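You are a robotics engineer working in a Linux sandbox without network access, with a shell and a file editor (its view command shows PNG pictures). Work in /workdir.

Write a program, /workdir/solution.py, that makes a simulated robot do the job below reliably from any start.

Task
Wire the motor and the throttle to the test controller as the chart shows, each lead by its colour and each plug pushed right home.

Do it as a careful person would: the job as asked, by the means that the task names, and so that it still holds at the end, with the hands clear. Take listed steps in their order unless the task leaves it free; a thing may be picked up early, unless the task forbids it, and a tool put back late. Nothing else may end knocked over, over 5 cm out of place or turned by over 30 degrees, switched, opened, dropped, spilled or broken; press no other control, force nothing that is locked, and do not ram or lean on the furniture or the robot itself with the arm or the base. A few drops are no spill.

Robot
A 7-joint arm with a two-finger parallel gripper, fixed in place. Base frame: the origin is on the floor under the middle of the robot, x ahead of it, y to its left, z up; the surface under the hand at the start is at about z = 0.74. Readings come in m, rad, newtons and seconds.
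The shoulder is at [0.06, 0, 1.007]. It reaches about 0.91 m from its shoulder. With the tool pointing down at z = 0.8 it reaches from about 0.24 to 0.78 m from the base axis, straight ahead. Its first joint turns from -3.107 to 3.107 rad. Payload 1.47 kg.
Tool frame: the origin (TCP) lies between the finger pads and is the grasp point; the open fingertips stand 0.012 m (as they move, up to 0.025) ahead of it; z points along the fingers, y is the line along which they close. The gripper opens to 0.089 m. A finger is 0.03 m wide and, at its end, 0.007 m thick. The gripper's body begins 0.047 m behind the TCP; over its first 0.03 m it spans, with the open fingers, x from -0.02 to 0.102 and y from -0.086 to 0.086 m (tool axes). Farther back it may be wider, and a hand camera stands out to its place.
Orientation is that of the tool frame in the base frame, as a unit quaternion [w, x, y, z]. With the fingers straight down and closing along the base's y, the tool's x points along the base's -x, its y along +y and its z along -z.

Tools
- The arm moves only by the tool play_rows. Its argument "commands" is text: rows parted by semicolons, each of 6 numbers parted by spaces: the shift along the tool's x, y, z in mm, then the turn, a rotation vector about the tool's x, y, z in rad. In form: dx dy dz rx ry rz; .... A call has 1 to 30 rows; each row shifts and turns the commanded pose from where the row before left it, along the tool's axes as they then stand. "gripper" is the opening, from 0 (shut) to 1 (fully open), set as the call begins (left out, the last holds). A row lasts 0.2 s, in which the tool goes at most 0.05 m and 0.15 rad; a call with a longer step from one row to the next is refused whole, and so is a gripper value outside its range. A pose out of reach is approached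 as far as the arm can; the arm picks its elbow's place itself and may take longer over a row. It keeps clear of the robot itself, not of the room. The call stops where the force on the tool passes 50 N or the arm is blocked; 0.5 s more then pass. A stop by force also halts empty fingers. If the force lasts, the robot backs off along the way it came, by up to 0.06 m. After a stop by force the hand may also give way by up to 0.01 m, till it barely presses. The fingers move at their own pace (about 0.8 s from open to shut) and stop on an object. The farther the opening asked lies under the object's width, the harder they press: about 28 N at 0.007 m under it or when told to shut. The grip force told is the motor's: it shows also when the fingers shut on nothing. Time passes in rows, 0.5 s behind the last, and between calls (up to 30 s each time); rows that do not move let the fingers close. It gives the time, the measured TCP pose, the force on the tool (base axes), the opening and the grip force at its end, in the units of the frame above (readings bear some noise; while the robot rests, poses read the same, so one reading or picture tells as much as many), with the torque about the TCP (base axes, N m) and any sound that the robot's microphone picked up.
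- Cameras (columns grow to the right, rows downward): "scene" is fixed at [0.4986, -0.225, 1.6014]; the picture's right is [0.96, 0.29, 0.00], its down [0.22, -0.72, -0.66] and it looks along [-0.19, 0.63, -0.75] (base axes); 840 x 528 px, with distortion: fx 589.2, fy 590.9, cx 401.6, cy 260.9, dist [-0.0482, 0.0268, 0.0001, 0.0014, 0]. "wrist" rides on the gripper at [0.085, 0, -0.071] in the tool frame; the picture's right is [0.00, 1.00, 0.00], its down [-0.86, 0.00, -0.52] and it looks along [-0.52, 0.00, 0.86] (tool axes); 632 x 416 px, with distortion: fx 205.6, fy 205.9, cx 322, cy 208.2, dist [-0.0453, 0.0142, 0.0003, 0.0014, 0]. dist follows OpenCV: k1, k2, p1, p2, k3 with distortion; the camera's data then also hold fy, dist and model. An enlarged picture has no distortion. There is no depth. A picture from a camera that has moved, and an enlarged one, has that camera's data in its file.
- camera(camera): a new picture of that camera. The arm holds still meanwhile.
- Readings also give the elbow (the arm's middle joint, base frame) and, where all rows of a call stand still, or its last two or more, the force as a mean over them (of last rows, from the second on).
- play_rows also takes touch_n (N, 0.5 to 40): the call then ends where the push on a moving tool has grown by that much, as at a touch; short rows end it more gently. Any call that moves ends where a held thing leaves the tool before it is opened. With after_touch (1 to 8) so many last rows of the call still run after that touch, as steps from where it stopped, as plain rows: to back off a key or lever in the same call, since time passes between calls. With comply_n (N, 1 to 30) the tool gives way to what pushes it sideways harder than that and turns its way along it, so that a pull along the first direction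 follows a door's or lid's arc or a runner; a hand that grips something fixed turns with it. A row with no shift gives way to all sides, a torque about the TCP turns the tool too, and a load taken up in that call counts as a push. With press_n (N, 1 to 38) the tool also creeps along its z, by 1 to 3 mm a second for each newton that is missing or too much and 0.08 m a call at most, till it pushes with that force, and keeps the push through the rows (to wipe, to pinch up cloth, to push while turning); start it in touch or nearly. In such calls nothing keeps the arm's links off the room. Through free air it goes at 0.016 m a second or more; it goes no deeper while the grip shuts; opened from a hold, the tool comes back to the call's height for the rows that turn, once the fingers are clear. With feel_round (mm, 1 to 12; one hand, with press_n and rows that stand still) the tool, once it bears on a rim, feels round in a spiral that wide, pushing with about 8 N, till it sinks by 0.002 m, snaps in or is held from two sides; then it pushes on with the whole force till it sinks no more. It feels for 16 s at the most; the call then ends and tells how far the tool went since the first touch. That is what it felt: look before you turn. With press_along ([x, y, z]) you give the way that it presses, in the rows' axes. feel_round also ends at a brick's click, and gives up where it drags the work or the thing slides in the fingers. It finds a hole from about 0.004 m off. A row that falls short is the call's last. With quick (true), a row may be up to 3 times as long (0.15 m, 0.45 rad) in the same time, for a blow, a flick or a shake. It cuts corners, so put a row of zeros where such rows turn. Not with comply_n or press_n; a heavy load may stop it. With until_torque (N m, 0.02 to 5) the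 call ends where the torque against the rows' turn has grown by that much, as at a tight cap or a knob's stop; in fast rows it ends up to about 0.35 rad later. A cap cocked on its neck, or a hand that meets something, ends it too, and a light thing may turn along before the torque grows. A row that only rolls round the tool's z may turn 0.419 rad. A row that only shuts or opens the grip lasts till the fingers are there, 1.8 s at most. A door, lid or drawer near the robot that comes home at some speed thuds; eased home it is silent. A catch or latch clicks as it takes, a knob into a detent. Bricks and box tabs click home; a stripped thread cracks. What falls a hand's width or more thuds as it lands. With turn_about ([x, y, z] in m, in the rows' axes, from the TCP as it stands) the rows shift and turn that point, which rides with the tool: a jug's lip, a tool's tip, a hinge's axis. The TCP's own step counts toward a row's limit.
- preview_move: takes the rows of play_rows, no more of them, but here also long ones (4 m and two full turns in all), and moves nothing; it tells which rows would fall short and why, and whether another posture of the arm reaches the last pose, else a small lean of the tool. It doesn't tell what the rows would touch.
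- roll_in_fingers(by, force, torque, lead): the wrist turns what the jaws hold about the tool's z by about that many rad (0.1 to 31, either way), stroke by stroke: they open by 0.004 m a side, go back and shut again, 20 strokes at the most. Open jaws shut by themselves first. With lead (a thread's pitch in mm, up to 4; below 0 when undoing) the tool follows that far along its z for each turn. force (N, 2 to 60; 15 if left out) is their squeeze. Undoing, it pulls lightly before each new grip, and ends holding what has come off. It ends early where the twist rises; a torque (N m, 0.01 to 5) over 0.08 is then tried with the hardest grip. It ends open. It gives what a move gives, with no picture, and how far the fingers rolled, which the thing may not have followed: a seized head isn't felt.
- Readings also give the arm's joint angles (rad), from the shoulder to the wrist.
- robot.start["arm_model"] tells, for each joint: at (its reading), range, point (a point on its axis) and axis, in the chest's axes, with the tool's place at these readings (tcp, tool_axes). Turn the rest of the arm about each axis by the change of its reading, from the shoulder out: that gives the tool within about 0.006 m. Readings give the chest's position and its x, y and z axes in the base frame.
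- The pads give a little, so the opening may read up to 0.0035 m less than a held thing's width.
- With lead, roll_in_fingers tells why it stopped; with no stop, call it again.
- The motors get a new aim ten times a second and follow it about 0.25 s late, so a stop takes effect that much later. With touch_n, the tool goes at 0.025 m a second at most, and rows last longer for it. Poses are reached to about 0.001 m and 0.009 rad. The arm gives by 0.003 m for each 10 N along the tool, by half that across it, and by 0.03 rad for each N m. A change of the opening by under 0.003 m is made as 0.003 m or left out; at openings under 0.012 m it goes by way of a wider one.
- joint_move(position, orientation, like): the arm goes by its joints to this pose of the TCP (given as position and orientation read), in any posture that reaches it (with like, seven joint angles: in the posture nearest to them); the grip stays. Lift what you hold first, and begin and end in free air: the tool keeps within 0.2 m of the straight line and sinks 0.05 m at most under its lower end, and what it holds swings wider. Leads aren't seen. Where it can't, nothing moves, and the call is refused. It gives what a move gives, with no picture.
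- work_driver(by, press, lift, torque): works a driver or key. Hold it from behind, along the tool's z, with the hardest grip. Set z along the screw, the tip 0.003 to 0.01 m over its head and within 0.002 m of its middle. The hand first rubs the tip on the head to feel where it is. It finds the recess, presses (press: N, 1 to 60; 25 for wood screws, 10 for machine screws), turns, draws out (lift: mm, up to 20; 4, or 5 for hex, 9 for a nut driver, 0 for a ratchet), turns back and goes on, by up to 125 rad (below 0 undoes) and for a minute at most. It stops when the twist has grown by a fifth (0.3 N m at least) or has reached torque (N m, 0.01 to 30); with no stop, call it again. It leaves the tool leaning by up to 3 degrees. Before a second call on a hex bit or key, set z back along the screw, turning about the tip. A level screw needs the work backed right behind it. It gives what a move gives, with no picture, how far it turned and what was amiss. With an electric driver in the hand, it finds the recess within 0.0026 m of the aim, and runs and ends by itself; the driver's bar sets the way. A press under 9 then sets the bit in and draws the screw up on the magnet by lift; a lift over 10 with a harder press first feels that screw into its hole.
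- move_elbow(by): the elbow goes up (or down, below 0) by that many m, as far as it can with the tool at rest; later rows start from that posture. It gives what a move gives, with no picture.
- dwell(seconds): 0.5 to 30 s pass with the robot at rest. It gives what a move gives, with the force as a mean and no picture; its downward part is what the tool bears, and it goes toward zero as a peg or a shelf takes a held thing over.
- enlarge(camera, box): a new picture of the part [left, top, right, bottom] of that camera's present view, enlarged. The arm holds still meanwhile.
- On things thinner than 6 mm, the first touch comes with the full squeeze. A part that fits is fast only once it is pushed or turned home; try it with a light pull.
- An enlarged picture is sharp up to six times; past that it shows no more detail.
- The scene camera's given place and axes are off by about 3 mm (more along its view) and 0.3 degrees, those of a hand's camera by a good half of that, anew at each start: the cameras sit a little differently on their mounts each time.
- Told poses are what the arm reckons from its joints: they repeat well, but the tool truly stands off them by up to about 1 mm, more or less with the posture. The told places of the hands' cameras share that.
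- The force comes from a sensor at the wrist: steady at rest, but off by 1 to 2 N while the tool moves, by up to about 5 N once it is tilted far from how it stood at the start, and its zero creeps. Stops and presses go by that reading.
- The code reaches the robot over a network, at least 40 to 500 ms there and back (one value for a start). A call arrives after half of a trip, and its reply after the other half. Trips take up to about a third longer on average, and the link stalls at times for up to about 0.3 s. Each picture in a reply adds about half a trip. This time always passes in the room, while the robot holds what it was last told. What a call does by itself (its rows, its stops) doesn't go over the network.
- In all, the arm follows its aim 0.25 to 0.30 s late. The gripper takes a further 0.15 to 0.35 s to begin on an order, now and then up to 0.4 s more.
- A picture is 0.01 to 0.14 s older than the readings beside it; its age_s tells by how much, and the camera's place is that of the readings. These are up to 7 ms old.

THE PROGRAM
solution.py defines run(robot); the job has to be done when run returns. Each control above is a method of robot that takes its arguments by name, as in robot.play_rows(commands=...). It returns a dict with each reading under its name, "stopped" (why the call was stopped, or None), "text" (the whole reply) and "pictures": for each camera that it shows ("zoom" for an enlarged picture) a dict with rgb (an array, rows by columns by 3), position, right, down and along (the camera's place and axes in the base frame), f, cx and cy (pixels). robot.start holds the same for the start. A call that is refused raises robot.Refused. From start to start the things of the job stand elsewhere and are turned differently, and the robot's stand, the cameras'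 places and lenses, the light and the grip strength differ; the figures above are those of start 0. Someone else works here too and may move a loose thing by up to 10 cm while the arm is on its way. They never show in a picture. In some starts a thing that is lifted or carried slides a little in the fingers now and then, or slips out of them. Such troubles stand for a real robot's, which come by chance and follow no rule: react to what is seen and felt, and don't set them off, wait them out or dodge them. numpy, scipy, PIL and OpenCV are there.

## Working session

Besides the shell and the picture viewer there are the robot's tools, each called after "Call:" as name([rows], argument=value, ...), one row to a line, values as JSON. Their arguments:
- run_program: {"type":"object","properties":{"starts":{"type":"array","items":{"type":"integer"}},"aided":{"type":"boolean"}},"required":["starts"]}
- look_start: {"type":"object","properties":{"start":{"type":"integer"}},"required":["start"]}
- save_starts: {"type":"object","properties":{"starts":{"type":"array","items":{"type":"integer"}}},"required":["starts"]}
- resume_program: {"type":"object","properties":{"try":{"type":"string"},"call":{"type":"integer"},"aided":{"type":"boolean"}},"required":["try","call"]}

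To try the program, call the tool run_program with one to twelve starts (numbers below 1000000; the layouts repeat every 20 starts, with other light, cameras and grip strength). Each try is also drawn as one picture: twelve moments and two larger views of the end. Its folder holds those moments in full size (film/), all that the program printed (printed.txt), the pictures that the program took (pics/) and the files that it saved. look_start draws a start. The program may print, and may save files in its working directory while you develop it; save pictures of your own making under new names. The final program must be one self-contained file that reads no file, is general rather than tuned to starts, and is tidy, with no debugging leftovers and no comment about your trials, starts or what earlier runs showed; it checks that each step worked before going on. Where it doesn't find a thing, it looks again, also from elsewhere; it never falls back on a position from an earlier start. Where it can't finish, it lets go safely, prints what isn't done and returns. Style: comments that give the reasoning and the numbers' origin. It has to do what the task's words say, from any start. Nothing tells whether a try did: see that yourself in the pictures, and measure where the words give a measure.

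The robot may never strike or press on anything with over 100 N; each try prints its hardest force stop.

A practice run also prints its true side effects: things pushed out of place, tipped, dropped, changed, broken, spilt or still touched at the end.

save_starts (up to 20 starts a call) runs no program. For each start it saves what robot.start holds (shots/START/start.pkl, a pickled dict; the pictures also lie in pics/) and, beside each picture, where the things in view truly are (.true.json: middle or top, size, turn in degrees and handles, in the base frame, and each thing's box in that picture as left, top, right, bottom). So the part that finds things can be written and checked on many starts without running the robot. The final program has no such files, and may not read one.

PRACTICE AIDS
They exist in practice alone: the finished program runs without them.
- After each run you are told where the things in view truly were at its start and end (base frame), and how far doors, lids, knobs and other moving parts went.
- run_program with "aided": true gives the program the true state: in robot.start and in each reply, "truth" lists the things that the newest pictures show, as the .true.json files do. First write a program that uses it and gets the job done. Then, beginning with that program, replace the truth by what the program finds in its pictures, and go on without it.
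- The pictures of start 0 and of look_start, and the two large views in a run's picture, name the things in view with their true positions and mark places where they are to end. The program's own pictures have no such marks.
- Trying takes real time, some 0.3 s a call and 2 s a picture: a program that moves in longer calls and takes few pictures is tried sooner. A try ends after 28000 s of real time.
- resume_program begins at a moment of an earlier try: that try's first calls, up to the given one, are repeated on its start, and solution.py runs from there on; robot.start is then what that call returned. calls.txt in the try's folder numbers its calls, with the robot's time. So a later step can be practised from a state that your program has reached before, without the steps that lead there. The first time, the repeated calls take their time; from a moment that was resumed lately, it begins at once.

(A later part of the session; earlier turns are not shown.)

Call:
run_program(starts=[700,702,712,716,717,720,722,732,736,737,705,709])

```text
start 700: the program ran to its end; ended at 1250 s after 721 calls; force stops 1, the hardest at 50 N; side effects: none; picture: runs/038_start700/film.png
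truly, at the start (base frame, m): yellow lead middle [0.158, 0.416, 0.743]; yellow plug middle [0.151, 0.54, 0.747], turned -16.0 degrees; yellow plug middle [0.228, 0.518, 0.747], turned -16.0 degrees; green lead middle [0.08, 0.54, 0.743]; green plug middle [0.106, 0.66, 0.747], turned -31.0 degrees; green plug middle [0.175, 0.619, 0.747], turned -31.0 degrees; blue lead middle [0.259, 0.378, 0.746]; blue plug middle [0.327, 0.479, 0.747], turned -55.0 degrees; blue plug middle [0.373, 0.414, 0.747], turned -55.0 degrees; white lead middle [0.279, 0.252, 0.743]; white plug middle [0.324, 0.369, 0.747], turned -40.0 degrees; white plug middle [0.386, 0.317, 0.747], turned -40.0 degrees; red lead middle [0.445, 0.135, 0.743]; red plug middle [0.514, 0.24, 0.747], turned -52.0 degrees; red plug middle [0.564, 0.177, 0.747], turned -52.0 degrees
truly, at the end (base frame, m): yellow lead middle [0.169, 0.523, 0.758]; yellow plug middle [0.173, 0.669, 0.779], turned -44.0 degrees; yellow plug middle [0.316, 0.526, 0.78], turned -45.0 degrees; green lead middle [0.234, 0.48, 0.768]; green plug middle [0.204, 0.638, 0.78], turned -44.0 degrees; green plug middle [0.379, 0.464, 0.78], turned -45.0 degrees; blue lead middle [0.214, 0.474, 0.761]; blue plug middle [0.235, 0.607, 0.779], turned -45.0 degrees; blue plug middle [0.347, 0.495, 0.779], turned -45.0 degrees; white lead middle [0.262, 0.429, 0.76]; white plug middle [0.267, 0.577, 0.78], turned -45.0 degrees; white plug middle [0.411, 0.434, 0.78], turned -45.0 degrees; red lead middle [0.389, 0.291, 0.76]; red plug middle [0.442, 0.403, 0.78], turned -45.0 degrees; red plug middle [0.504, 0.342, 0.78], turned -45.0 degrees; wiring chart middle [0.583, 0.694, 0.928], turned -48.0 degrees
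Trying again: something lies beside the green plug.
forced re-push W
forced re-push B
All ten plugs are home.

start 702: the program ran to its end; ended at 1505 s after 799 calls; force stops 0; side effects: none; picture: runs/038_start702/film.png
truly, at the start (base frame, m): yellow lead middle [0.342, 0.313, 0.744]; yellow plug middle [0.462, 0.285, 0.747], turned -122.0 degrees; yellow plug middle [0.42, 0.217, 0.747], turned -122.0 degrees; green lead middle [0.436, 0.42, 0.743]; green plug middle [0.551, 0.466, 0.747], turned -87.0 degrees; green plug middle [0.555, 0.387, 0.747], turned -86.0 degrees; blue lead middle [0.386, 0.237, 0.743]; blue plug middle [0.509, 0.226, 0.747], turned -114.0 degrees; blue plug middle [0.477, 0.153, 0.747], turned -114.0 degrees; white lead middle [0.307, 0.021, 0.743]; white plug middle [0.416, 0.082, 0.747], turned -79.0 degrees; white plug middle [0.431, 0.004, 0.747], turned -79.0 degrees; red lead middle [0.381, -0.208, 0.743]; red plug middle [0.485, -0.138, 0.747], turned -74.0 degrees; red plug middle [0.507, -0.215, 0.747], turned -74.0 degrees
truly, at the end (base frame, m): yellow lead middle [0.439, 0.248, 0.761]; yellow plug middle [0.546, 0.351, 0.78], turned -89.0 degrees; yellow plug middle [0.546, 0.148, 0.78], turned -90.0 degrees; green lead middle [0.447, 0.188, 0.763]; green plug middle [0.546, 0.307, 0.78], turned -90.0 degrees; green plug middle [0.546, 0.06, 0.78], turned -90.0 degrees; blue lead middle [0.435, 0.182, 0.758]; blue plug middle [0.546, 0.263, 0.78], turned -90.0 degrees; blue plug middle [0.546, 0.104, 0.78], turned -90.0 degrees; white lead middle [0.438, 0.118, 0.76]; white plug middle [0.547, 0.219, 0.78], turned -89.0 degrees; white plug middle [0.547, 0.016, 0.78], turned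 -91.0 degrees; red lead middle [0.431, -0.069, 0.76]; red plug middle [0.548, -0.028, 0.78], turned -90.0 degrees; red plug middle [0.548, -0.115, 0.78], turned -90.0 degrees; wiring chart middle [0.858, 0.006, 0.928], turned -95.0 degrees
Trying again: something lies beside the green plug.
forced re-push motor HALL
forced re-push C
All ten plugs are home.

start 712: the program ran to its end; ended at 1314 s after 778 calls; force stops 0; side effects: none; picture: runs/038_start712/film.png
truly, at the start (base frame, m): yellow lead middle [0.187, 0.443, 0.744]; yellow plug middle [0.232, 0.558, 0.747], turned -39.0 degrees; yellow plug middle [0.294, 0.506, 0.747], turned -41.0 degrees; green lead middle [0.018, 0.466, 0.743]; green plug middle [0.08, 0.573, 0.747], turned -49.0 degrees; green plug middle [0.133, 0.513, 0.747], turned -49.0 degrees; blue lead middle [0.231, 0.375, 0.744]; blue plug middle [0.323, 0.455, 0.747], turned -66.0 degrees; blue plug middle [0.356, 0.383, 0.747], turned -69.0 degrees; white lead middle [0.443, 0.18, 0.743]; white plug middle [0.453, 0.3, 0.747], turned -18.0 degrees; white plug middle [0.529, 0.276, 0.747], turned -18.0 degrees; red lead middle [0.499, 0.057, 0.743]; red plug middle [0.493, 0.183, 0.747], turned -16.0 degrees; red plug middle [0.57, 0.161, 0.747], turned -16.0 degrees
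truly, at the end (base frame, m): yellow lead middle [0.205, 0.486, 0.76]; yellow plug middle [0.208, 0.634, 0.78], turned -45.0 degrees; yellow plug middle [0.352, 0.491, 0.78], turned -45.0 degrees; green lead middle [0.257, 0.445, 0.76]; green plug middle [0.239, 0.603, 0.78], turned -44.0 degrees; green plug middle [0.414, 0.429, 0.78], turned -46.0 degrees; blue lead middle [0.231, 0.466, 0.758]; blue plug middle [0.27, 0.572, 0.78], turned -47.0 degrees; blue plug middle [0.382, 0.46, 0.78], turned -48.0 degrees; white lead middle [0.296, 0.396, 0.76]; white plug middle [0.303, 0.542, 0.779], turned -45.0 degrees; white plug middle [0.446, 0.399, 0.78], turned -45.0 degrees; red lead middle [0.424, 0.256, 0.76]; red plug middle [0.478, 0.368, 0.78], turned -45.0 degrees; red plug middle [0.539, 0.306, 0.78], turned -45.0 degrees
Trying again: the fingers didn't close on the yellow plug alone.
forced re-push U
forced re-push motor HALL
All ten plugs are home.

start 716: the program ran to its end; ended at 1300 s after 672 calls; force stops 0; side effects: none; picture: runs/038_start716/film.png
truly, at the start (base frame, m): yellow lead middle [0.162, 0.395, 0.743]; yellow plug middle [0.205, 0.511, 0.747], turned -40.0 degrees; yellow plug middle [0.267, 0.46, 0.747], turned -40.0 degrees; green lead middle [0.074, 0.623, 0.743]; green plug middle [0.143, 0.726, 0.747], turned -52.0 degrees; green plug middle [0.191, 0.662, 0.747], turned -52.0 degrees; blue lead middle [0.316, 0.309, 0.743]; blue plug middle [0.4, 0.4, 0.747], turned -62.0 degrees; blue plug middle [0.438, 0.33, 0.747], turned -62.0 degrees; white lead middle [0.465, 0.147, 0.744]; white plug middle [0.493, 0.274, 0.747], turned -24.0 degrees; white plug middle [0.561, 0.223, 0.747],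 turned -32.0 degrees; red lead middle [0.546, 0.094, 0.743]; red plug middle [0.62, 0.195, 0.747], turned -52.0 degrees; red plug middle [0.667, 0.132, 0.747], turned -56.0 degrees
truly, at the end (base frame, m): yellow lead middle [0.247, 0.446, 0.76]; yellow plug middle [0.243, 0.599, 0.78], turned -45.0 degrees; yellow plug middle [0.387, 0.455, 0.78], turned -45.0 degrees; green lead middle [0.29, 0.413, 0.762]; green plug middle [0.275, 0.567, 0.78], turned -44.0 degrees; green plug middle [0.449, 0.393, 0.78], turned -45.0 degrees; blue lead middle [0.271, 0.422, 0.759]; blue plug middle [0.306, 0.537, 0.78], turned -45.0 degrees; blue plug middle [0.418, 0.424, 0.78], turned -45.0 degrees; white lead middle [0.335, 0.357, 0.76]; white plug middle [0.338, 0.507, 0.78], turned -45.0 degrees; white plug middle [0.482, 0.363, 0.78], turned -45.0 degrees; red lead middle [0.459, 0.221, 0.76]; red plug middle [0.513, 0.332, 0.78], turned -45.0 degrees; red plug middle [0.575, 0.271, 0.78], turned -45.0 degrees; wiring chart middle [0.706, 0.6, 0.928], turned -41.0 degrees
forced re-push HALL
forced re-push U
All ten plugs are home.

start 717: the program ran to its end; ended at 6690 s after 4258 calls; force stops 0; side effects: none; picture: runs/038_start717/film.png
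truly, at the start (base frame, m): yellow lead middle [0.153, 0.412, 0.743]; yellow plug middle [0.183, 0.531, 0.747], turned -32.0 degrees; yellow plug middle [0.251, 0.488, 0.747], turned -33.0 degrees; green lead middle [0.014, 0.706, 0.743]; green plug middle [0.116, 0.775, 0.747], turned -74.0 degrees; green plug middle [0.138, 0.698, 0.747], turned -74.0 degrees; blue lead middle [0.187, 0.406, 0.744]; blue plug middle [0.298, 0.467, 0.747], turned -77.0 degrees; blue plug middle [0.307, 0.385, 0.747], turned -81.0 degrees; white lead middle [0.412, 0.208, 0.743]; white plug middle [0.395, 0.332, 0.747], turned -11.0 degrees; white plug middle [0.474, 0.317, 0.747], turned -11.0 degrees; red lead middle [0.476, 0.043, 0.743]; red plug middle [0.471, 0.169, 0.747], turned -16.0 degrees; red plug middle [0.548, 0.147, 0.747], turned -16.0 degrees
truly, at the end (base frame, m): yellow lead middle [0.294, 0.517, 0.781]; yellow plug middle [0.209, 0.633, 0.78], turned -42.0 degrees; yellow plug middle [0.35, 0.489, 0.779], turned 134.0 degrees; green lead middle [0.253, 0.455, 0.76]; green plug middle [0.24, 0.603, 0.78], turned -44.0 degrees; green plug middle [0.414, 0.428, 0.78], turned -46.0 degrees; blue lead middle [0.235, 0.459, 0.759]; blue plug middle [0.27, 0.572, 0.78], turned -45.0 degrees; blue plug middle [0.382, 0.46, 0.779], turned -46.0 degrees; white lead middle [0.301, 0.391, 0.76]; white plug middle [0.303, 0.542, 0.78], turned -44.0 degrees; white plug middle [0.446, 0.399, 0.78], turned -45.0 degrees; red lead middle [0.424, 0.256, 0.76]; red plug middle [0.478, 0.368, 0.78], turned -45.0 degrees; red plug middle [0.54, 0.306, 0.78], turned -45.0 degrees; wiring chart middle [0.699, 0.595, 0.928], turned -51.0 degrees
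Trying again: another cord runs along the yellow one.
Trying again: another cord runs along the yellow one.
Trying again: another cord runs along the yellow one.
Trying again: another cord runs along the yellow one.
Trying again: the yellow plug isn't home in A.
forced re-push C
forced re-push OUT
Trying again: the yellow plug isn't home in A.
Trying again: the yellow plug doesn't go into A.
Trying again: the yellow plug isn't home in A.
Trying again: the yellow plug isn't home in A.
Trying again: the yellow plug isn't home in A.
Trying again: the yellow plug isn't home in A.
Trying again: the yellow plug isn't home in A.
Trying again: the yellow plug isn't home in A.
Trying again: the yellow plug isn't home in A.
Trying again: the yellow plug isn't home in A.
Trying again: the yellow plug isn't home in A.
Trying again: something is in the way beside the plug in A.
Trying again: something is in the way beside the plug in A.
Trying again: the yellow plug isn't home in A.
Trying again: the yellow plug isn't home in A.
Trying again: the yellow plug isn't home in A.
Trying again: the yellow plug isn't home in A.
Trying again: the yellow plug doesn't go into A.
Trying again: the yellow plug isn't home in A.
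Trying again: the yellow plug isn't home in A.
Trying again: the yellow plug isn't home in A.
Trying again: the yellow plug isn't home in A.
Trying again: the yellow plug isn't home in A.
Trying again: the yellow plug isn't home in A.
Trying again: the yellow plug isn't home in A.
Trying again: the yellow plug isn't home in A.
Trying again: the yellow plug isn't home in A.
Trying again: the yellow plug isn't home in A.
Trying again: the yellow plug isn't home in A.
Trying again: the yellow plug isn't home in A.
Trying again: the yellow plug isn't home in A.
Trying again: the yellow plug isn't home in A.
Trying again: the yellow plug isn't home in A.
Trying again: something is in the way beside the plug in A.
Trying again: the yellow plug isn't home in A.
Trying again: the yellow plug isn't home in A.
Trying again: the yellow plug isn't home in A.
Trying again: the yellow plug isn't home in A.
Trying again: the yellow plug isn't home in A.
Trying again: the yellow plug isn't home in A.
Trying again: the yellow plug isn't home in A.
Trying again: the yellow plug isn't home in A.
Trying again: the yellow plug isn't home in A.
Giving up: too many steps have failed.
Sockets not seen to be wired: A.

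start 720: the program ran to its end; ended at 1450 s after 802 calls; force stops 0; side effects: none; picture: runs/038_start720/film.png
truly, at the start (base frame, m): yellow lead middle [0.158, 0.416, 0.743]; yellow plug middle [0.151, 0.54, 0.747], turned -16.0 degrees; yellow plug middle [0.228, 0.518, 0.747], turned -16.0 degrees; green lead middle [0.08, 0.54, 0.743]; green plug middle [0.106, 0.66, 0.747], turned -31.0 degrees; green plug middle [0.175, 0.619, 0.747], turned -31.0 degrees; blue lead middle [0.259, 0.378, 0.746]; blue plug middle [0.327, 0.479, 0.747], turned -55.0 degrees; blue plug middle [0.373, 0.414, 0.747], turned -55.0 degrees; white lead middle [0.279, 0.252, 0.743]; white plug middle [0.324, 0.369, 0.747], turned -40.0 degrees; white plug middle [0.386, 0.317, 0.747], turned -40.0 degrees; red lead middle [0.445, 0.135, 0.743]; red plug middle [0.514, 0.24, 0.747], turned -52.0 degrees; red plug middle [0.564, 0.177, 0.747], turned -52.0 degrees
truly, at the end (base frame, m): yellow lead middle [0.169, 0.522, 0.758]; yellow plug middle [0.173, 0.669, 0.779], turned -45.0 degrees; yellow plug middle [0.316, 0.526, 0.779], turned -45.0 degrees; green lead middle [0.234, 0.479, 0.765]; green plug middle [0.204, 0.638, 0.78], turned -45.0 degrees; green plug middle [0.379, 0.464, 0.78], turned -45.0 degrees; blue lead middle [0.212, 0.476, 0.762]; blue plug middle [0.235, 0.607, 0.78], turned -45.0 degrees; blue plug middle [0.347, 0.495, 0.78], turned -45.0 degrees; white lead middle [0.262, 0.429, 0.76]; white plug middle [0.267, 0.577, 0.78], turned -45.0 degrees; white plug middle [0.411, 0.434, 0.779], turned -45.0 degrees; red lead middle [0.389, 0.292, 0.76]; red plug middle [0.442, 0.403, 0.78], turned -45.0 degrees; red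 plug middle [0.504, 0.342, 0.78], turned -45.0 degrees; wiring chart middle [0.583, 0.694, 0.928], turned -48.0 degrees
Trying again: something lies beside the green plug.
Trying again: the green lead couldn't be carried on.
forced re-push A
forced re-push HALL
All ten plugs are home.

start 722: the program ran to its end; ended at 1419 s after 814 calls; force stops 0; side effects: none; picture: runs/038_start722/film.png
truly, at the start (base frame, m): yellow lead middle [0.342, 0.313, 0.744]; yellow plug middle [0.462, 0.285, 0.747], turned -122.0 degrees; yellow plug middle [0.42, 0.217, 0.747], turned -122.0 degrees; green lead middle [0.436, 0.42, 0.743]; green plug middle [0.551, 0.466, 0.747], turned -87.0 degrees; green plug middle [0.555, 0.387, 0.747], turned -86.0 degrees; blue lead middle [0.386, 0.237, 0.743]; blue plug middle [0.509, 0.226, 0.747], turned -114.0 degrees; blue plug middle [0.476, 0.153, 0.747], turned -114.0 degrees; white lead middle [0.307, 0.021, 0.743]; white plug middle [0.416, 0.082, 0.747], turned -79.0 degrees; white plug middle [0.431, 0.004, 0.747], turned -79.0 degrees; red lead middle [0.381, -0.208, 0.743]; red plug middle [0.485, -0.138, 0.747], turned -74.0 degrees; red plug middle [0.507, -0.215, 0.747], turned -74.0 degrees
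truly, at the end (base frame, m): yellow lead middle [0.439, 0.251, 0.761]; yellow plug middle [0.546, 0.351, 0.78], turned -90.0 degrees; yellow plug middle [0.546, 0.148, 0.78], turned -90.0 degrees; green lead middle [0.448, 0.186, 0.763]; green plug middle [0.546, 0.307, 0.78], turned -90.0 degrees; green plug middle [0.546, 0.06, 0.78], turned -90.0 degrees; blue lead middle [0.435, 0.182, 0.757]; blue plug middle [0.546, 0.263, 0.78], turned -90.0 degrees; blue plug middle [0.546, 0.104, 0.78], turned -90.0 degrees; white lead middle [0.439, 0.116, 0.761]; white plug middle [0.547, 0.219, 0.78], turned -89.0 degrees; white plug middle [0.547, 0.016, 0.78], turned -90.0 degrees; red lead middle [0.431, -0.069, 0.76]; red plug middle [0.548, -0.028, 0.78], turned -90.0 degrees; red plug middle [0.548, -0.115, 0.78], turned -90.0 degrees; wiring chart middle [0.858, 0.006, 0.928], turned -95.0 degrees
forced re-push C
forced re-push OUT
All ten plugs are home.

start 732: the program ran to its end; ended at 1558 s after 820 calls; force stops 0; side effects: none; picture: runs/038_start732/film.png
truly, at the start (base frame, m): yellow lead middle [0.188, 0.443, 0.744]; yellow plug middle [0.232, 0.558, 0.747], turned -39.0 degrees; yellow plug middle [0.294, 0.506, 0.747], turned -41.0 degrees; green lead middle [0.018, 0.466, 0.743]; green plug middle [0.08, 0.573, 0.747], turned -49.0 degrees; green plug middle [0.133, 0.513, 0.747], turned -49.0 degrees; blue lead middle [0.231, 0.375, 0.744]; blue plug middle [0.324, 0.455, 0.747], turned -66.0 degrees; blue plug middle [0.356, 0.383, 0.747], turned -70.0 degrees; white lead middle [0.443, 0.18, 0.743]; white plug middle [0.453, 0.3, 0.747], turned -18.0 degrees; white plug middle [0.529, 0.276, 0.747],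 turned -18.0 degrees; red lead middle [0.499, 0.057, 0.743]; red plug middle [0.493, 0.183, 0.747], turned -16.0 degrees; red plug middle [0.57, 0.161, 0.747], turned -16.0 degrees
truly, at the end (base frame, m): yellow lead middle [0.205, 0.487, 0.759]; yellow plug middle [0.208, 0.634, 0.78], turned -45.0 degrees; yellow plug middle [0.352, 0.49, 0.779], turned -45.0 degrees; green lead middle [0.257, 0.445, 0.76]; green plug middle [0.24, 0.603, 0.78], turned -45.0 degrees; green plug middle [0.414, 0.428, 0.78], turned -46.0 degrees; blue lead middle [0.231, 0.469, 0.758]; blue plug middle [0.27, 0.572, 0.78], turned -47.0 degrees; blue plug middle [0.382, 0.46, 0.78], turned -48.0 degrees; white lead middle [0.296, 0.397, 0.76]; white plug middle [0.303, 0.542, 0.78], turned -45.0 degrees; white plug middle [0.446, 0.398, 0.78], turned -45.0 degrees; red lead middle [0.424, 0.256, 0.76]; red plug middle [0.478, 0.368, 0.78], turned -45.0 degrees; red plug middle [0.54, 0.306, 0.78], turned -45.0 degrees
Trying again: the fingers didn't close on the yellow plug alone.
forced re-push A
forced re-push HALL
All ten plugs are home.

start 736: the program ran to its end; ended at 1326 s after 629 calls; force stops 0; side effects: none; picture: runs/038_start736/film.png
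truly, at the start (base frame, m): yellow lead middle [0.162, 0.395, 0.743]; yellow plug middle [0.205, 0.511, 0.747], turned -40.0 degrees; yellow plug middle [0.267, 0.46, 0.747], turned -40.0 degrees; green lead middle [0.074, 0.623, 0.743]; green plug middle [0.143, 0.726, 0.747], turned -52.0 degrees; green plug middle [0.191, 0.662, 0.747], turned -52.0 degrees; blue lead middle [0.316, 0.309, 0.743]; blue plug middle [0.4, 0.4, 0.747], turned -62.0 degrees; blue plug middle [0.438, 0.33, 0.747], turned -62.0 degrees; white lead middle [0.465, 0.147, 0.744]; white plug middle [0.493, 0.274, 0.747], turned -24.0 degrees; white plug middle [0.561, 0.223, 0.747], turned -32.0 degrees; red lead middle [0.546, 0.094, 0.743]; red plug middle [0.62, 0.195, 0.747], turned -52.0 degrees; red plug middle [0.667, 0.132, 0.747], turned -56.0 degrees
truly, at the end (base frame, m): yellow lead middle [0.247, 0.446, 0.76]; yellow plug middle [0.243, 0.599, 0.78], turned -45.0 degrees; yellow plug middle [0.387, 0.455, 0.78], turned -45.0 degrees; green lead middle [0.29, 0.414, 0.762]; green plug middle [0.275, 0.568, 0.78], turned -45.0 degrees; green plug middle [0.449, 0.393, 0.78], turned -46.0 degrees; blue lead middle [0.27, 0.422, 0.759]; blue plug middle [0.306, 0.537, 0.78], turned -45.0 degrees; blue plug middle [0.418, 0.424, 0.78], turned -46.0 degrees; white lead middle [0.335, 0.357, 0.76]; white plug middle [0.338, 0.507, 0.779], turned -45.0 degrees; white plug middle [0.482, 0.363, 0.78], turned -45.0 degrees; red lead middle [0.459, 0.221, 0.76]; red plug middle [0.513, 0.332, 0.78], turned -45.0 degrees; red plug middle [0.575, 0.271, 0.78], turned -45.0 degrees; wiring chart middle [0.706, 0.6, 0.928], turned -41.0 degrees
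forced re-push U
forced re-push motor HALL
All ten plugs are home.

start 737: the program ran to its end; ended at 1316 s after 789 calls; force stops 0; side effects: none; picture: runs/038_start737/film.png
truly, at the start (base frame, m): yellow lead middle [0.153, 0.412, 0.743]; yellow plug middle [0.183, 0.531, 0.747], turned -32.0 degrees; yellow plug middle [0.251, 0.488, 0.747], turned -33.0 degrees; green lead middle [0.014, 0.706, 0.743]; green plug middle [0.116, 0.775, 0.747], turned -74.0 degrees; green plug middle [0.138, 0.698, 0.747], turned -74.0 degrees; blue lead middle [0.187, 0.406, 0.744]; blue plug middle [0.298, 0.467, 0.747], turned -77.0 degrees; blue plug middle [0.307, 0.385, 0.747], turned -81.0 degrees; white lead middle [0.412, 0.208, 0.743]; white plug middle [0.395, 0.332, 0.747], turned -11.0 degrees; white plug middle [0.473, 0.317, 0.747], turned -11.0 degrees; red lead middle [0.476, 0.044, 0.743]; red plug middle [0.471, 0.169, 0.747], turned -16.0 degrees; red plug middle [0.548, 0.147, 0.747], turned -16.0 degrees
truly, at the end (base frame, m): yellow lead middle [0.206, 0.486, 0.76]; yellow plug middle [0.208, 0.634, 0.78], turned -45.0 degrees; yellow plug middle [0.352, 0.491, 0.78], turned -45.0 degrees; green lead middle [0.254, 0.448, 0.764]; green plug middle [0.239, 0.603, 0.78], turned -45.0 degrees; green plug middle [0.414, 0.429, 0.78], turned -45.0 degrees; blue lead middle [0.244, 0.445, 0.755]; blue plug middle [0.27, 0.572, 0.78], turned -45.0 degrees; blue plug middle [0.383, 0.459, 0.78], turned -45.0 degrees; white lead middle [0.298, 0.393, 0.76]; white plug middle [0.303, 0.542, 0.78], turned -44.0 degrees; white plug middle [0.446, 0.399, 0.78], turned -45.0 degrees; red lead middle [0.428, 0.252, 0.76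]; red plug middle [0.478, 0.368, 0.78], turned -45.0 degrees; red plug middle [0.539, 0.306, 0.78], turned -45.0 degrees; wiring chart middle [0.698, 0.595, 0.928], turned -51.0 degrees
Trying again: something lies beside the yellow plug.
Trying again: something lies beside the yellow plug.
forced re-push B
forced re-push SPEED
All ten plugs are home.

start 705: the program ran to its end; ended at 1179 s after 623 calls; force stops 0; side effects: none; picture: runs/038_start705/film.png
truly, at the start (base frame, m): yellow lead middle [0.285, 0.357, 0.743]; yellow plug middle [0.341, 0.467, 0.747], turned -46.0 degrees; yellow plug middle [0.397, 0.41, 0.747], turned -46.0 degrees; green lead middle [0.162, 0.544, 0.743]; green plug middle [0.263, 0.616, 0.747], turned -73.0 degrees; green plug middle [0.286, 0.54, 0.747], turned -73.0 degrees; blue lead middle [0.381, 0.227, 0.743]; blue plug middle [0.456, 0.325, 0.747], turned -56.0 degrees; blue plug middle [0.501, 0.258, 0.747], turned -56.0 degrees; white lead middle [0.49, 0.194, 0.743]; white plug middle [0.591, 0.273, 0.747], turned -75.0 degrees; white plug middle [0.612, 0.196, 0.747], turned -75.0 degrees; red lead middle [0.647, 0.078, 0.743]; red plug middle [0.739, 0.164, 0.747], turned -66.0 degrees; red plug middle [0.772, 0.091, 0.747], turned -66.0 degrees
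truly, at the end (base frame, m): yellow lead middle [0.347, 0.416, 0.759]; yellow plug middle [0.35, 0.563, 0.78], turned -45.0 degrees; yellow plug middle [0.493, 0.42, 0.78], turned -45.0 degrees; green lead middle [0.396, 0.376, 0.764]; green plug middle [0.381, 0.532, 0.779], turned -45.0 degrees; green plug middle [0.555, 0.358, 0.78], turned -45.0 degrees; blue lead middle [0.389, 0.367, 0.759]; blue plug middle [0.412, 0.501, 0.78], turned -45.0 degrees; blue plug middle [0.524, 0.389, 0.78], turned -45.0 degrees; white lead middle [0.443, 0.32, 0.76]; white plug middle [0.444, 0.471, 0.78], turned -45.0 degrees; white plug middle [0.588, 0.328, 0.78], turned -45.0 degrees; red lead middle [0.565, 0.185, 0.759]; red plug middle [0.619, 0.297, 0.779], turned -45.0 degrees; red plug middle [0.681, 0.236, 0.78], turned -45.0 degrees
forced re-push SPEED
forced re-push V
All ten plugs are home.

start 709: the program ran to its end; ended at 1181 s after 644 calls; force stops 0; side effects: none; picture: runs/038_start709/film.png
truly, at the start (base frame, m): yellow lead middle [0.226, 0.452, 0.743]; yellow plug middle [0.32, 0.532, 0.747], turned -69.0 degrees; yellow plug middle [0.349, 0.457, 0.747], turned -69.0 degrees; green lead middle [0.21, 0.627, 0.743]; green plug middle [0.247, 0.745, 0.747], turned -36.0 degrees; green plug middle [0.312, 0.698, 0.747], turned -36.0 degrees; blue lead middle [0.364, 0.396, 0.743]; blue plug middle [0.449, 0.485, 0.747], turned -62.0 degrees; blue plug middle [0.486, 0.414, 0.747], turned -62.0 degrees; white lead middle [0.466, 0.202, 0.743]; white plug middle [0.513, 0.318, 0.747], turned -40.0 degrees; white plug middle [0.574, 0.266, 0.747], turned -40.0 degrees; red lead middle [0.676, 0.098, 0.743]; red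 plug middle [0.659, 0.223, 0.747], turned -11.0 degrees; red plug middle [0.737, 0.208, 0.747], turned -11.0 degrees
truly, at the end (base frame, m): yellow lead middle [0.362, 0.481, 0.762]; yellow plug middle [0.35, 0.634, 0.779], turned -45.0 degrees; yellow plug middle [0.493, 0.491, 0.78], turned -45.0 degrees; green lead middle [0.394, 0.45, 0.763]; green plug middle [0.381, 0.603, 0.78], turned -45.0 degrees; green plug middle [0.556, 0.428, 0.78], turned -45.0 degrees; blue lead middle [0.391, 0.436, 0.757]; blue plug middle [0.412, 0.572, 0.78], turned -45.0 degrees; blue plug middle [0.524, 0.459, 0.78], turned -45.0 degrees; white lead middle [0.439, 0.394, 0.76]; white plug middle [0.444, 0.542, 0.78], turned -45.0 degrees; white plug middle [0.588, 0.398, 0.779], turned -45.0 degrees; red lead middle [0.565, 0.256, 0.76]; red plug middle [0.619, 0.368, 0.78], turned -45.0 degrees; red plug middle [0.681, 0.306, 0.78], turned -45.0 degrees; wiring chart middle [0.88, 0.552, 0.928], turned -56.0 degrees
forced re-push HALL
forced re-push U
All ten plugs are home.
```

```bash
cd /workdir; cp solution.py tmp/dev038.py; cp tmp/final_v1.py solution.py
cat show.sh; grep -n "^   >" runs/038_start717/out.txt | grep -v "push \|fits\|  push" | awk -F'>' '{print $0}' | grep -n "yellow\|TROUBLE\|seated A\|held\|drag\|width\|pushed" | sed -n 1,140p | cut -c1-210
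```

```text
#!/bin/sh
# show.sh RUN START [pattern] : the say-lines of a try, each with the last call number and time
awk '/^#/{n=$1; if($2 ~ /^t=/) t=$2} /^   >/{sub(/^   > /,""); print n, t, $0} /^REFUSED|Traceback|Error/{print}' runs/$(printf %03d $1)_start$2/out.txt | sed 's/np.float64//g; s/np.float32//g; s/  */ /g' | grep -E "${3:-.}" | cut -c1-${4:-200}
7:47:   > next yellow U [-0.177 -0.105  0.007] 12 None False 1.0
8:53:   > lying yellow [-0.1784 -0.1055  0.008 ] [-0.4 -0.  13.1] 1.0 0.86 1.0 None
9:59:   > width 0.0149 crowded False height -0.0
10:63:   > held [0.4 0.9 0.2] [0.  0.1 0.1] 0.8 1.0
12:68:   > held [-0.5 -0.7 -0. ] [0.  0.4 0.1] 0.81 1.0
14:100:   > pushed 16.0 15.0 28 snap False left [ 1.6 -5.3  1.3] off line [ 0.3 -0. ]
19:135:   > width 0.0152 crowded False height 0.0003
20:139:   > held [ 0.2 -0.2  0.5] [-0.4  0.2 -0.5] 0.72 1.0
22:144:   > held [ 0.1 -0.3  0.2] [ 0.1 -0.   0.1] 0.71 1.0
24:176:   > pushed 15.8 14.1 31 snap False left [-0.1 -4.  -0.7] off line [0.7 1.2]
27:199:   > next yellow A [-0.103 -0.057  0.007] -51 None False 1.0
28:200:   > drag score 1.97 340
29:205:   > drag yellow [-0.15  -0.1    0.002] [ 0.001 -0.04   0.   ] 0.68 0.0025 1.0
30:206:   > TROUBLE another cord runs along the yellow one
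32:225:   > next yellow A [-0.103 -0.057  0.007] -51 None False 1.0
33:226:   > drag score 1.97 257
34:232:   > drag yellow [-0.145 -0.089  0.002] [-0.008 -0.039  0.   ] 0.78 -0.006 1.0
35:233:   > TROUBLE another cord runs along the yellow one
37:257:   > next yellow A [-0.104 -0.058  0.007] -57 None False 1.0
38:258:   > drag score -0.51 247
39:264:   > drag yellow [-0.171 -0.158  0.002] [ 0.022 -0.067  0.   ] 0.97 0.0 0.977
40:270:   > cord width 0.0031 0.0009
42:290:   > next yellow A [-0.112 -0.049  0.007] -45 None False 1.0
43:291:   > drag score 1.67 179
44:296:   > drag yellow [-0.158 -0.123  0.002] [ 0.007 -0.039  0.   ] 0.85 -0.003 0.997
45:297:   > TROUBLE another cord runs along the yellow one
47:316:   > next yellow A [-0.112 -0.05   0.007] -45 None False 1.0
48:317:   > drag score 2.09 142
49:323:   > drag yellow [-0.161 -0.136  0.002] [-0.007 -0.039  0.   ] 0.97 -0.003 1.0
50:324:   > TROUBLE another cord runs along the yellow one
54:361:   > width 0.0152 crowded False height -0.0002
55:365:   > held [-0.4 -0.2  0.4] [ 0.  -0.1 -0.1] 0.7 1.0
57:370:   > held [-0.7  0.5 -0.6] [-0.1  4.4 -0.1] 0.72 1.0
59:402:   > pushed 15.3 14.3 29 snap False left [-0.  -4.5  0.5] off line [ 0.4 -0.8]
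64:436:   > width 0.0149 crowded False height 0.0002
65:440:   > held [-0.   1.6  0.4] [-0.1  0.7 -0. ] 0.72 1.0
67:445:   > held [ 0.2 -1.5 -0. ] [-0.  -0.7  0.3] 0.72 1.0
69:479:   > pushed 18.7 17.4 29 snap False left [ 0.2 -3.9 -0.5] off line [0.3 0. ]
74:514:   > width 0.0152 crowded False height 0.0003
75:518:   > held [-0.4 -0.2  0.1] [ 0.1 -0.1 -0. ] 0.68 1.0
77:525:   > held [ 0.6  0.3 -1.2] [-0.  -6.2 -0.1] 0.65 1.0
79:555:   > pushed 15.4 14.0 28 snap False left [ 0.2 -3.7 -0.6] off line [0.4 0.3]
84:590:   > width 0.0152 crowded False height -0.0007
85:594:   > held [0.3 1.1 0.6] [-0.1 -0.1 -0.2] 0.72 1.0
87:599:   > held [-0.5 -1.3 -0.1] [0.1 0.4 0.4] 0.7 1.0
89:629:   > pushed 15.7 14.3 24 snap False left [ 0.4 -3.   0. ] off line [1.  0.5]
92:652:   > next yellow A [-0.109 -0.036  0.007] -27 None False 0.79
93:653:   > drag score -1.64 287
94:658:   > drag yellow [-0.156 -0.197  0.002] [-0.173  0.05   0.   ] 0.93 -0.001 0.997
95:666:   > cord width 0.0031 0.0009
100:700:   > width 0.0152 crowded False height -0.0003
101:704:   > held [ 0.3 -0.6  0.3] [-0.3  0.1  0.4] 0.69 1.0
103:709:   > held [-0.7  0.4 -0.2] [ 0.1  0.1 -0.4] 0.78 1.0
105:743:   > pushed 19.2 18.0 30 snap False left [-0.4 -6.4  0.7] off line [0.4 0.1]
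110:776:   > width 0.0149 crowded False height 0.0
111:780:   > held [ 0.1  0.5 -0. ] [0.2 0.2 0.1] 0.69 1.0
113:785:   > held [ 0.4 -0.3 -0.7] [-0.1 -3.9 -0. ] 0.71 1.0
115:819:   > pushed 19.3 18.4 29 snap False left [-1.  -3.5 -1. ] off line [ 0.3 -0.3]
120:852:   > width 0.0152 crowded False height -0.0003
121:856:   > held [-0.2 -0.3 -0.4] [0.1 0.1 0. ] 0.74 1.0
123:861:   > held [-0.4  0.6  0.8] [-0.3 -0.1 -0.2] 0.69 1.0
125:895:   > pushed 19.3 18.8 27 snap False left [-0.1 -3.   0. ] off line [0.1 0.3]
128:918:   > next yellow A [-0.155 -0.055  0.007] -12 None False 0.97
129:919:   > drag score 1.59 360
130:924:   > drag yellow [-0.21  -0.151  0.002] [-0.107 -0.09   0.   ] 0.96 0.001 1.0
131:930:   > cord width 0.0028 0.0009
133:950:   > next yellow A [-0.306 -0.222  0.007] 174 None False 1.0
134:956:   > lying yellow [-0.3042 -0.2255  0.0094] [ -6.    1.1 169. ] 1.0 0.87 1.0 None
135:961:   > width 0.0149 crowded False height 0.0008
136:965:   > held [-0.5  0.6  1.4] [-0.1  5.7 -0.1] 0.74 1.0
138:971:   > held [-1.4 -0.6  0.6] [-0.   0.3  0.3] 0.7 1.0
140:1011:   > pushed 13.9 14.6 40  False left [ 1.2 -8.   1. ] off line [0.6 0.8]
141:1016:   > held [-0.   0.2 -0.7] [ 0.3 -0.1 -0.2] 0.68 1.0
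143:1052:   > pushed 15.7 14.9 40 snap False left [-0.1 -7.6 -2.2] off line [ 0.2 -0.6]
146:1064:   > seated A [-2.3  0.1 -0.1] 0.86 1.0 False 3.1
147:1094:   > pushed 3.3 2.3 41  False left [ 1.8 -6.9 -1.4] off line [0.1 0. ]
150:1106:   > seated A [-1.9  0.1 -0.1] 0.91 1.0 False 2.88
151:1137:   > pushed 5.7 1.9 41  False left [ 1.  -7.1  0.3] off line [0.3 0.3]
153:1147:   > seated A [-2.2  0.  -0.3] 0.9 1.0 False 2.99
154:1148:   > TROUBLE the yellow plug isn't home in A
159:1175:   > seated A [-2.3  0.1 -0.4] 0.9 1.0 False 2.99
160:1213:   > pushed 3.7 2.3 39  False left [ 2.2 -8.  -0.4] off line [0.  0.1]
163:1225:   > seated A [-2.3  0.2 -0.3] 0.89 1.0 False 2.92
164:1261:   > pushed 4.9 2.3 39  False left [ 1.8 -6.4 -1.6] off line [-0.2  0.4]
166:1271:   > seated A [-2.1  0.3 -0.3] 0.9 1.0 False 2.89
167:1272:   > TROUBLE the yellow plug isn't home in A
172:1299:   > seated A [-2.3  0.  -0.3] 0.93 1.0 False 2.92
173:1343:   > held [-2.1 -0.1 -0.7] [-0.3 -4.1 -0.2] 0.69 1.0
175:1348:   > held [-0.   0.1  0.1] [-0.2  0.1  0.1] 0.66 1.0
177:1396:   > held [-0.2 -0.1 -0.5] [0.1 0.4 0. ] 0.67 1.0
179:1442:   > pushed 13.8 14.0 38  False left [  1.6 -10.1  -0.4] off line [ 0.5 -0.5]
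180:1447:   > held [-0.1  0.1  0.2] [0. 1. 0.] 0.6 1.0
182:1495:   > held [-0.4  0.  -0.2] [ 0.1 -1.   0.1] 0.63 1.0
184:1541:   > pushed 14.1 14.7 38  False left [-0.3 -8.3  0. ] off line [-1.1 -0.1]
185:1546:   > held [0.4 0.  0.7] [ 0.1 -0.2 -0.2] 0.64 1.0
187:1592:   > TROUBLE the yellow plug doesn't go into A
189:1624:   > next yellow A [-0.042 -0.095  0.007] 21 None False 1.0
190:1630:   > lying yellow [-0.0444 -0.0963  0.0119] [-23.8   2.   27. ] 1.0 0.77 1.0 None
191:1636:   > width 0.0152 crowded True height 0.0038
192:1640:   > held [-0.7  0.7  1.7] [-0.3  6.2  0. ] 0.78 1.0
194:1645:   > held [ 0.3 -0.3  0.3] [-0.1 -0.   0. ] 0.75 1.0
196:1687:   > pushed 17.7 14.2 38  False left [ 0.3 -7.8 -0.6] off line [-0.1  0.6]
200:1701:   > seated A [-2.4  0.3 -0.2] 0.87 1.0 False 3.09
201:1733:   > pushed 3.7 2.4 39  False left [ 3.5 -9.5  0.9] off line [-0.3  0. ]
204:1745:   > seated A [-2.2  0.1 -0.3] 0.87 1.0 False 2.66
205:1778:   > pushed 3.2 2.2 40  False left [-0.1 -8.8  0.2] off line [ 0.1 -0.2]
208:1790:   > seated A [-2.5  0.1 -0.3] 0.84 1.0 False 2.94
209:1791:   > TROUBLE the yellow plug isn't home in A
214:1818:   > seated A [-2.4  0.2 -0.4] 0.9 1.0 False 2.85
215:1854:   > pushed 3.7 2.4 38  False left [ 0.6 -7.4  0.2] off line [-0.1  0. ]
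218:1866:   > seated A [-2.2  0.1 -0.3] 0.87 1.0 False 2.94
219:1894:   > pushed 3.3 2.2 38 snap False left [ 0.1 -7.2  0.7] off line [-0.1 -0.1]
222:1906:   > seated A [-1.9  0.2 -0.4] 0.87 1.0 False 2.75
223:1907:   > TROUBLE the yellow plug isn't home in A
228:1934:   > seated A [-2.   0.2 -0.4] 0.88 1.0 False 2.78
229:1966:   > pushed 3.7 2.0 39  False left [ 0.6 -5.9 -0.9] off line [-0.1  0.2]
232:1978:   > seated A [-2.2  0.2 -0.3] 0.86 1.0 False 2.83
233:2012:   > pushed 3.1 2.2 39  False left [ 1.1 -8.   0.9] off line [0.2 0. ]
236:2024:   > seated A [-2.3 -0.  -0.5] 0.87 1.0 False 2.89
237:2025:   > TROUBLE the yellow plug isn't home in A
242:2052:   > seated A [-2.1 -0.2 -0.4] 0.88 1.0 False 2.88
243:2090:   > pushed 3.0 2.1 39  False left [-0.7 -8.5 -1.1] off line [-0.3  0. ]
246:2102:   > seated A [-2.3  0.3 -0.3] 0.86 1.0 False 2.93
247:2134:   > pushed 2.5 2.3 39  False left [ 1.9 -7.1  0.4] off line [-0.1  0. ]
250:2146:   > seated A [-2.1  0.1 -0.2] 0.86 1.0 False 2.9
251:2147:   > TROUBLE the yellow plug isn't home in A
256:2174:   > seated A [-2.3  0.2 -0.3] 0.88 1.0 False 2.89
257:2210:   > pushed 4.0 2.3 38  False left [ 1.3 -9.1  0.3] off line [ 0.  -0.2]
260:2222:   > seated A [-2.2  0.1 -0.3] 0.87 1.0 False 2.9
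261:2264:   > held [-0.7  0.1 -0.6] [-0.1 -4.3 -0. ] 0.66 1.0
263:2269:   > held [ 0.2  0.  -0. ] [-0.3 -0.   0.1] 0.61 1.0
265:2313:   > pushed 14.6 13.8 38  False left [ 0.9 -9.3  1.2] off line [0.2 0.7]
267:2323:   > seated A [-2.2  0.2  0.1] 0.88 1.0 False 2.83
268:2324:   > TROUBLE the yellow plug isn't home in A
273:2351:   > seated A [-2.2  0.3  0.1] 0.88 1.0 False 2.83
274:2384:   > pushed 3.3 2.2 39  False left [ 0.1 -8.5  0.8] off line [0.1 0.1]
277:2396:   > seated A [-2.1  0.4 -0.5] 0.87 1.0 False 2.78
278:2422:   > pushed 2.8 2.1 39 snap False left [ 2.  -7.3  0.7] off line [-0.1  0.5]
281:2434:   > seated A [-2.   0.3 -0.4] 0.91 1.0 False 2.66
282:2435:   > TROUBLE the yellow plug isn't home in A
```

```bash
cd /workdir; grep -n -i "stopp\|force on\|passed" runs/038_start700/out.txt | grep -v touch | cut -c1-420 | head
```

```text
936:#615 t=1091.7 {'commands': '1 rows'} p=[0.2279, 0.6, 0.8034] F=[-0.7, -0.3, 1.5] T=[-0.08, -0.01, -0.08] w=0.0151 g=27.7 J=[1.45, 0.55, -0.14, 1.94, -0.56, 0.31, 1.05] stops so far: 1, the hardest at 50 N | stopped in row 1: the force on the tool passed its limit at 50 N (the readings are from after the stop); the commanded pose is now the measured one (3.2s)
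```

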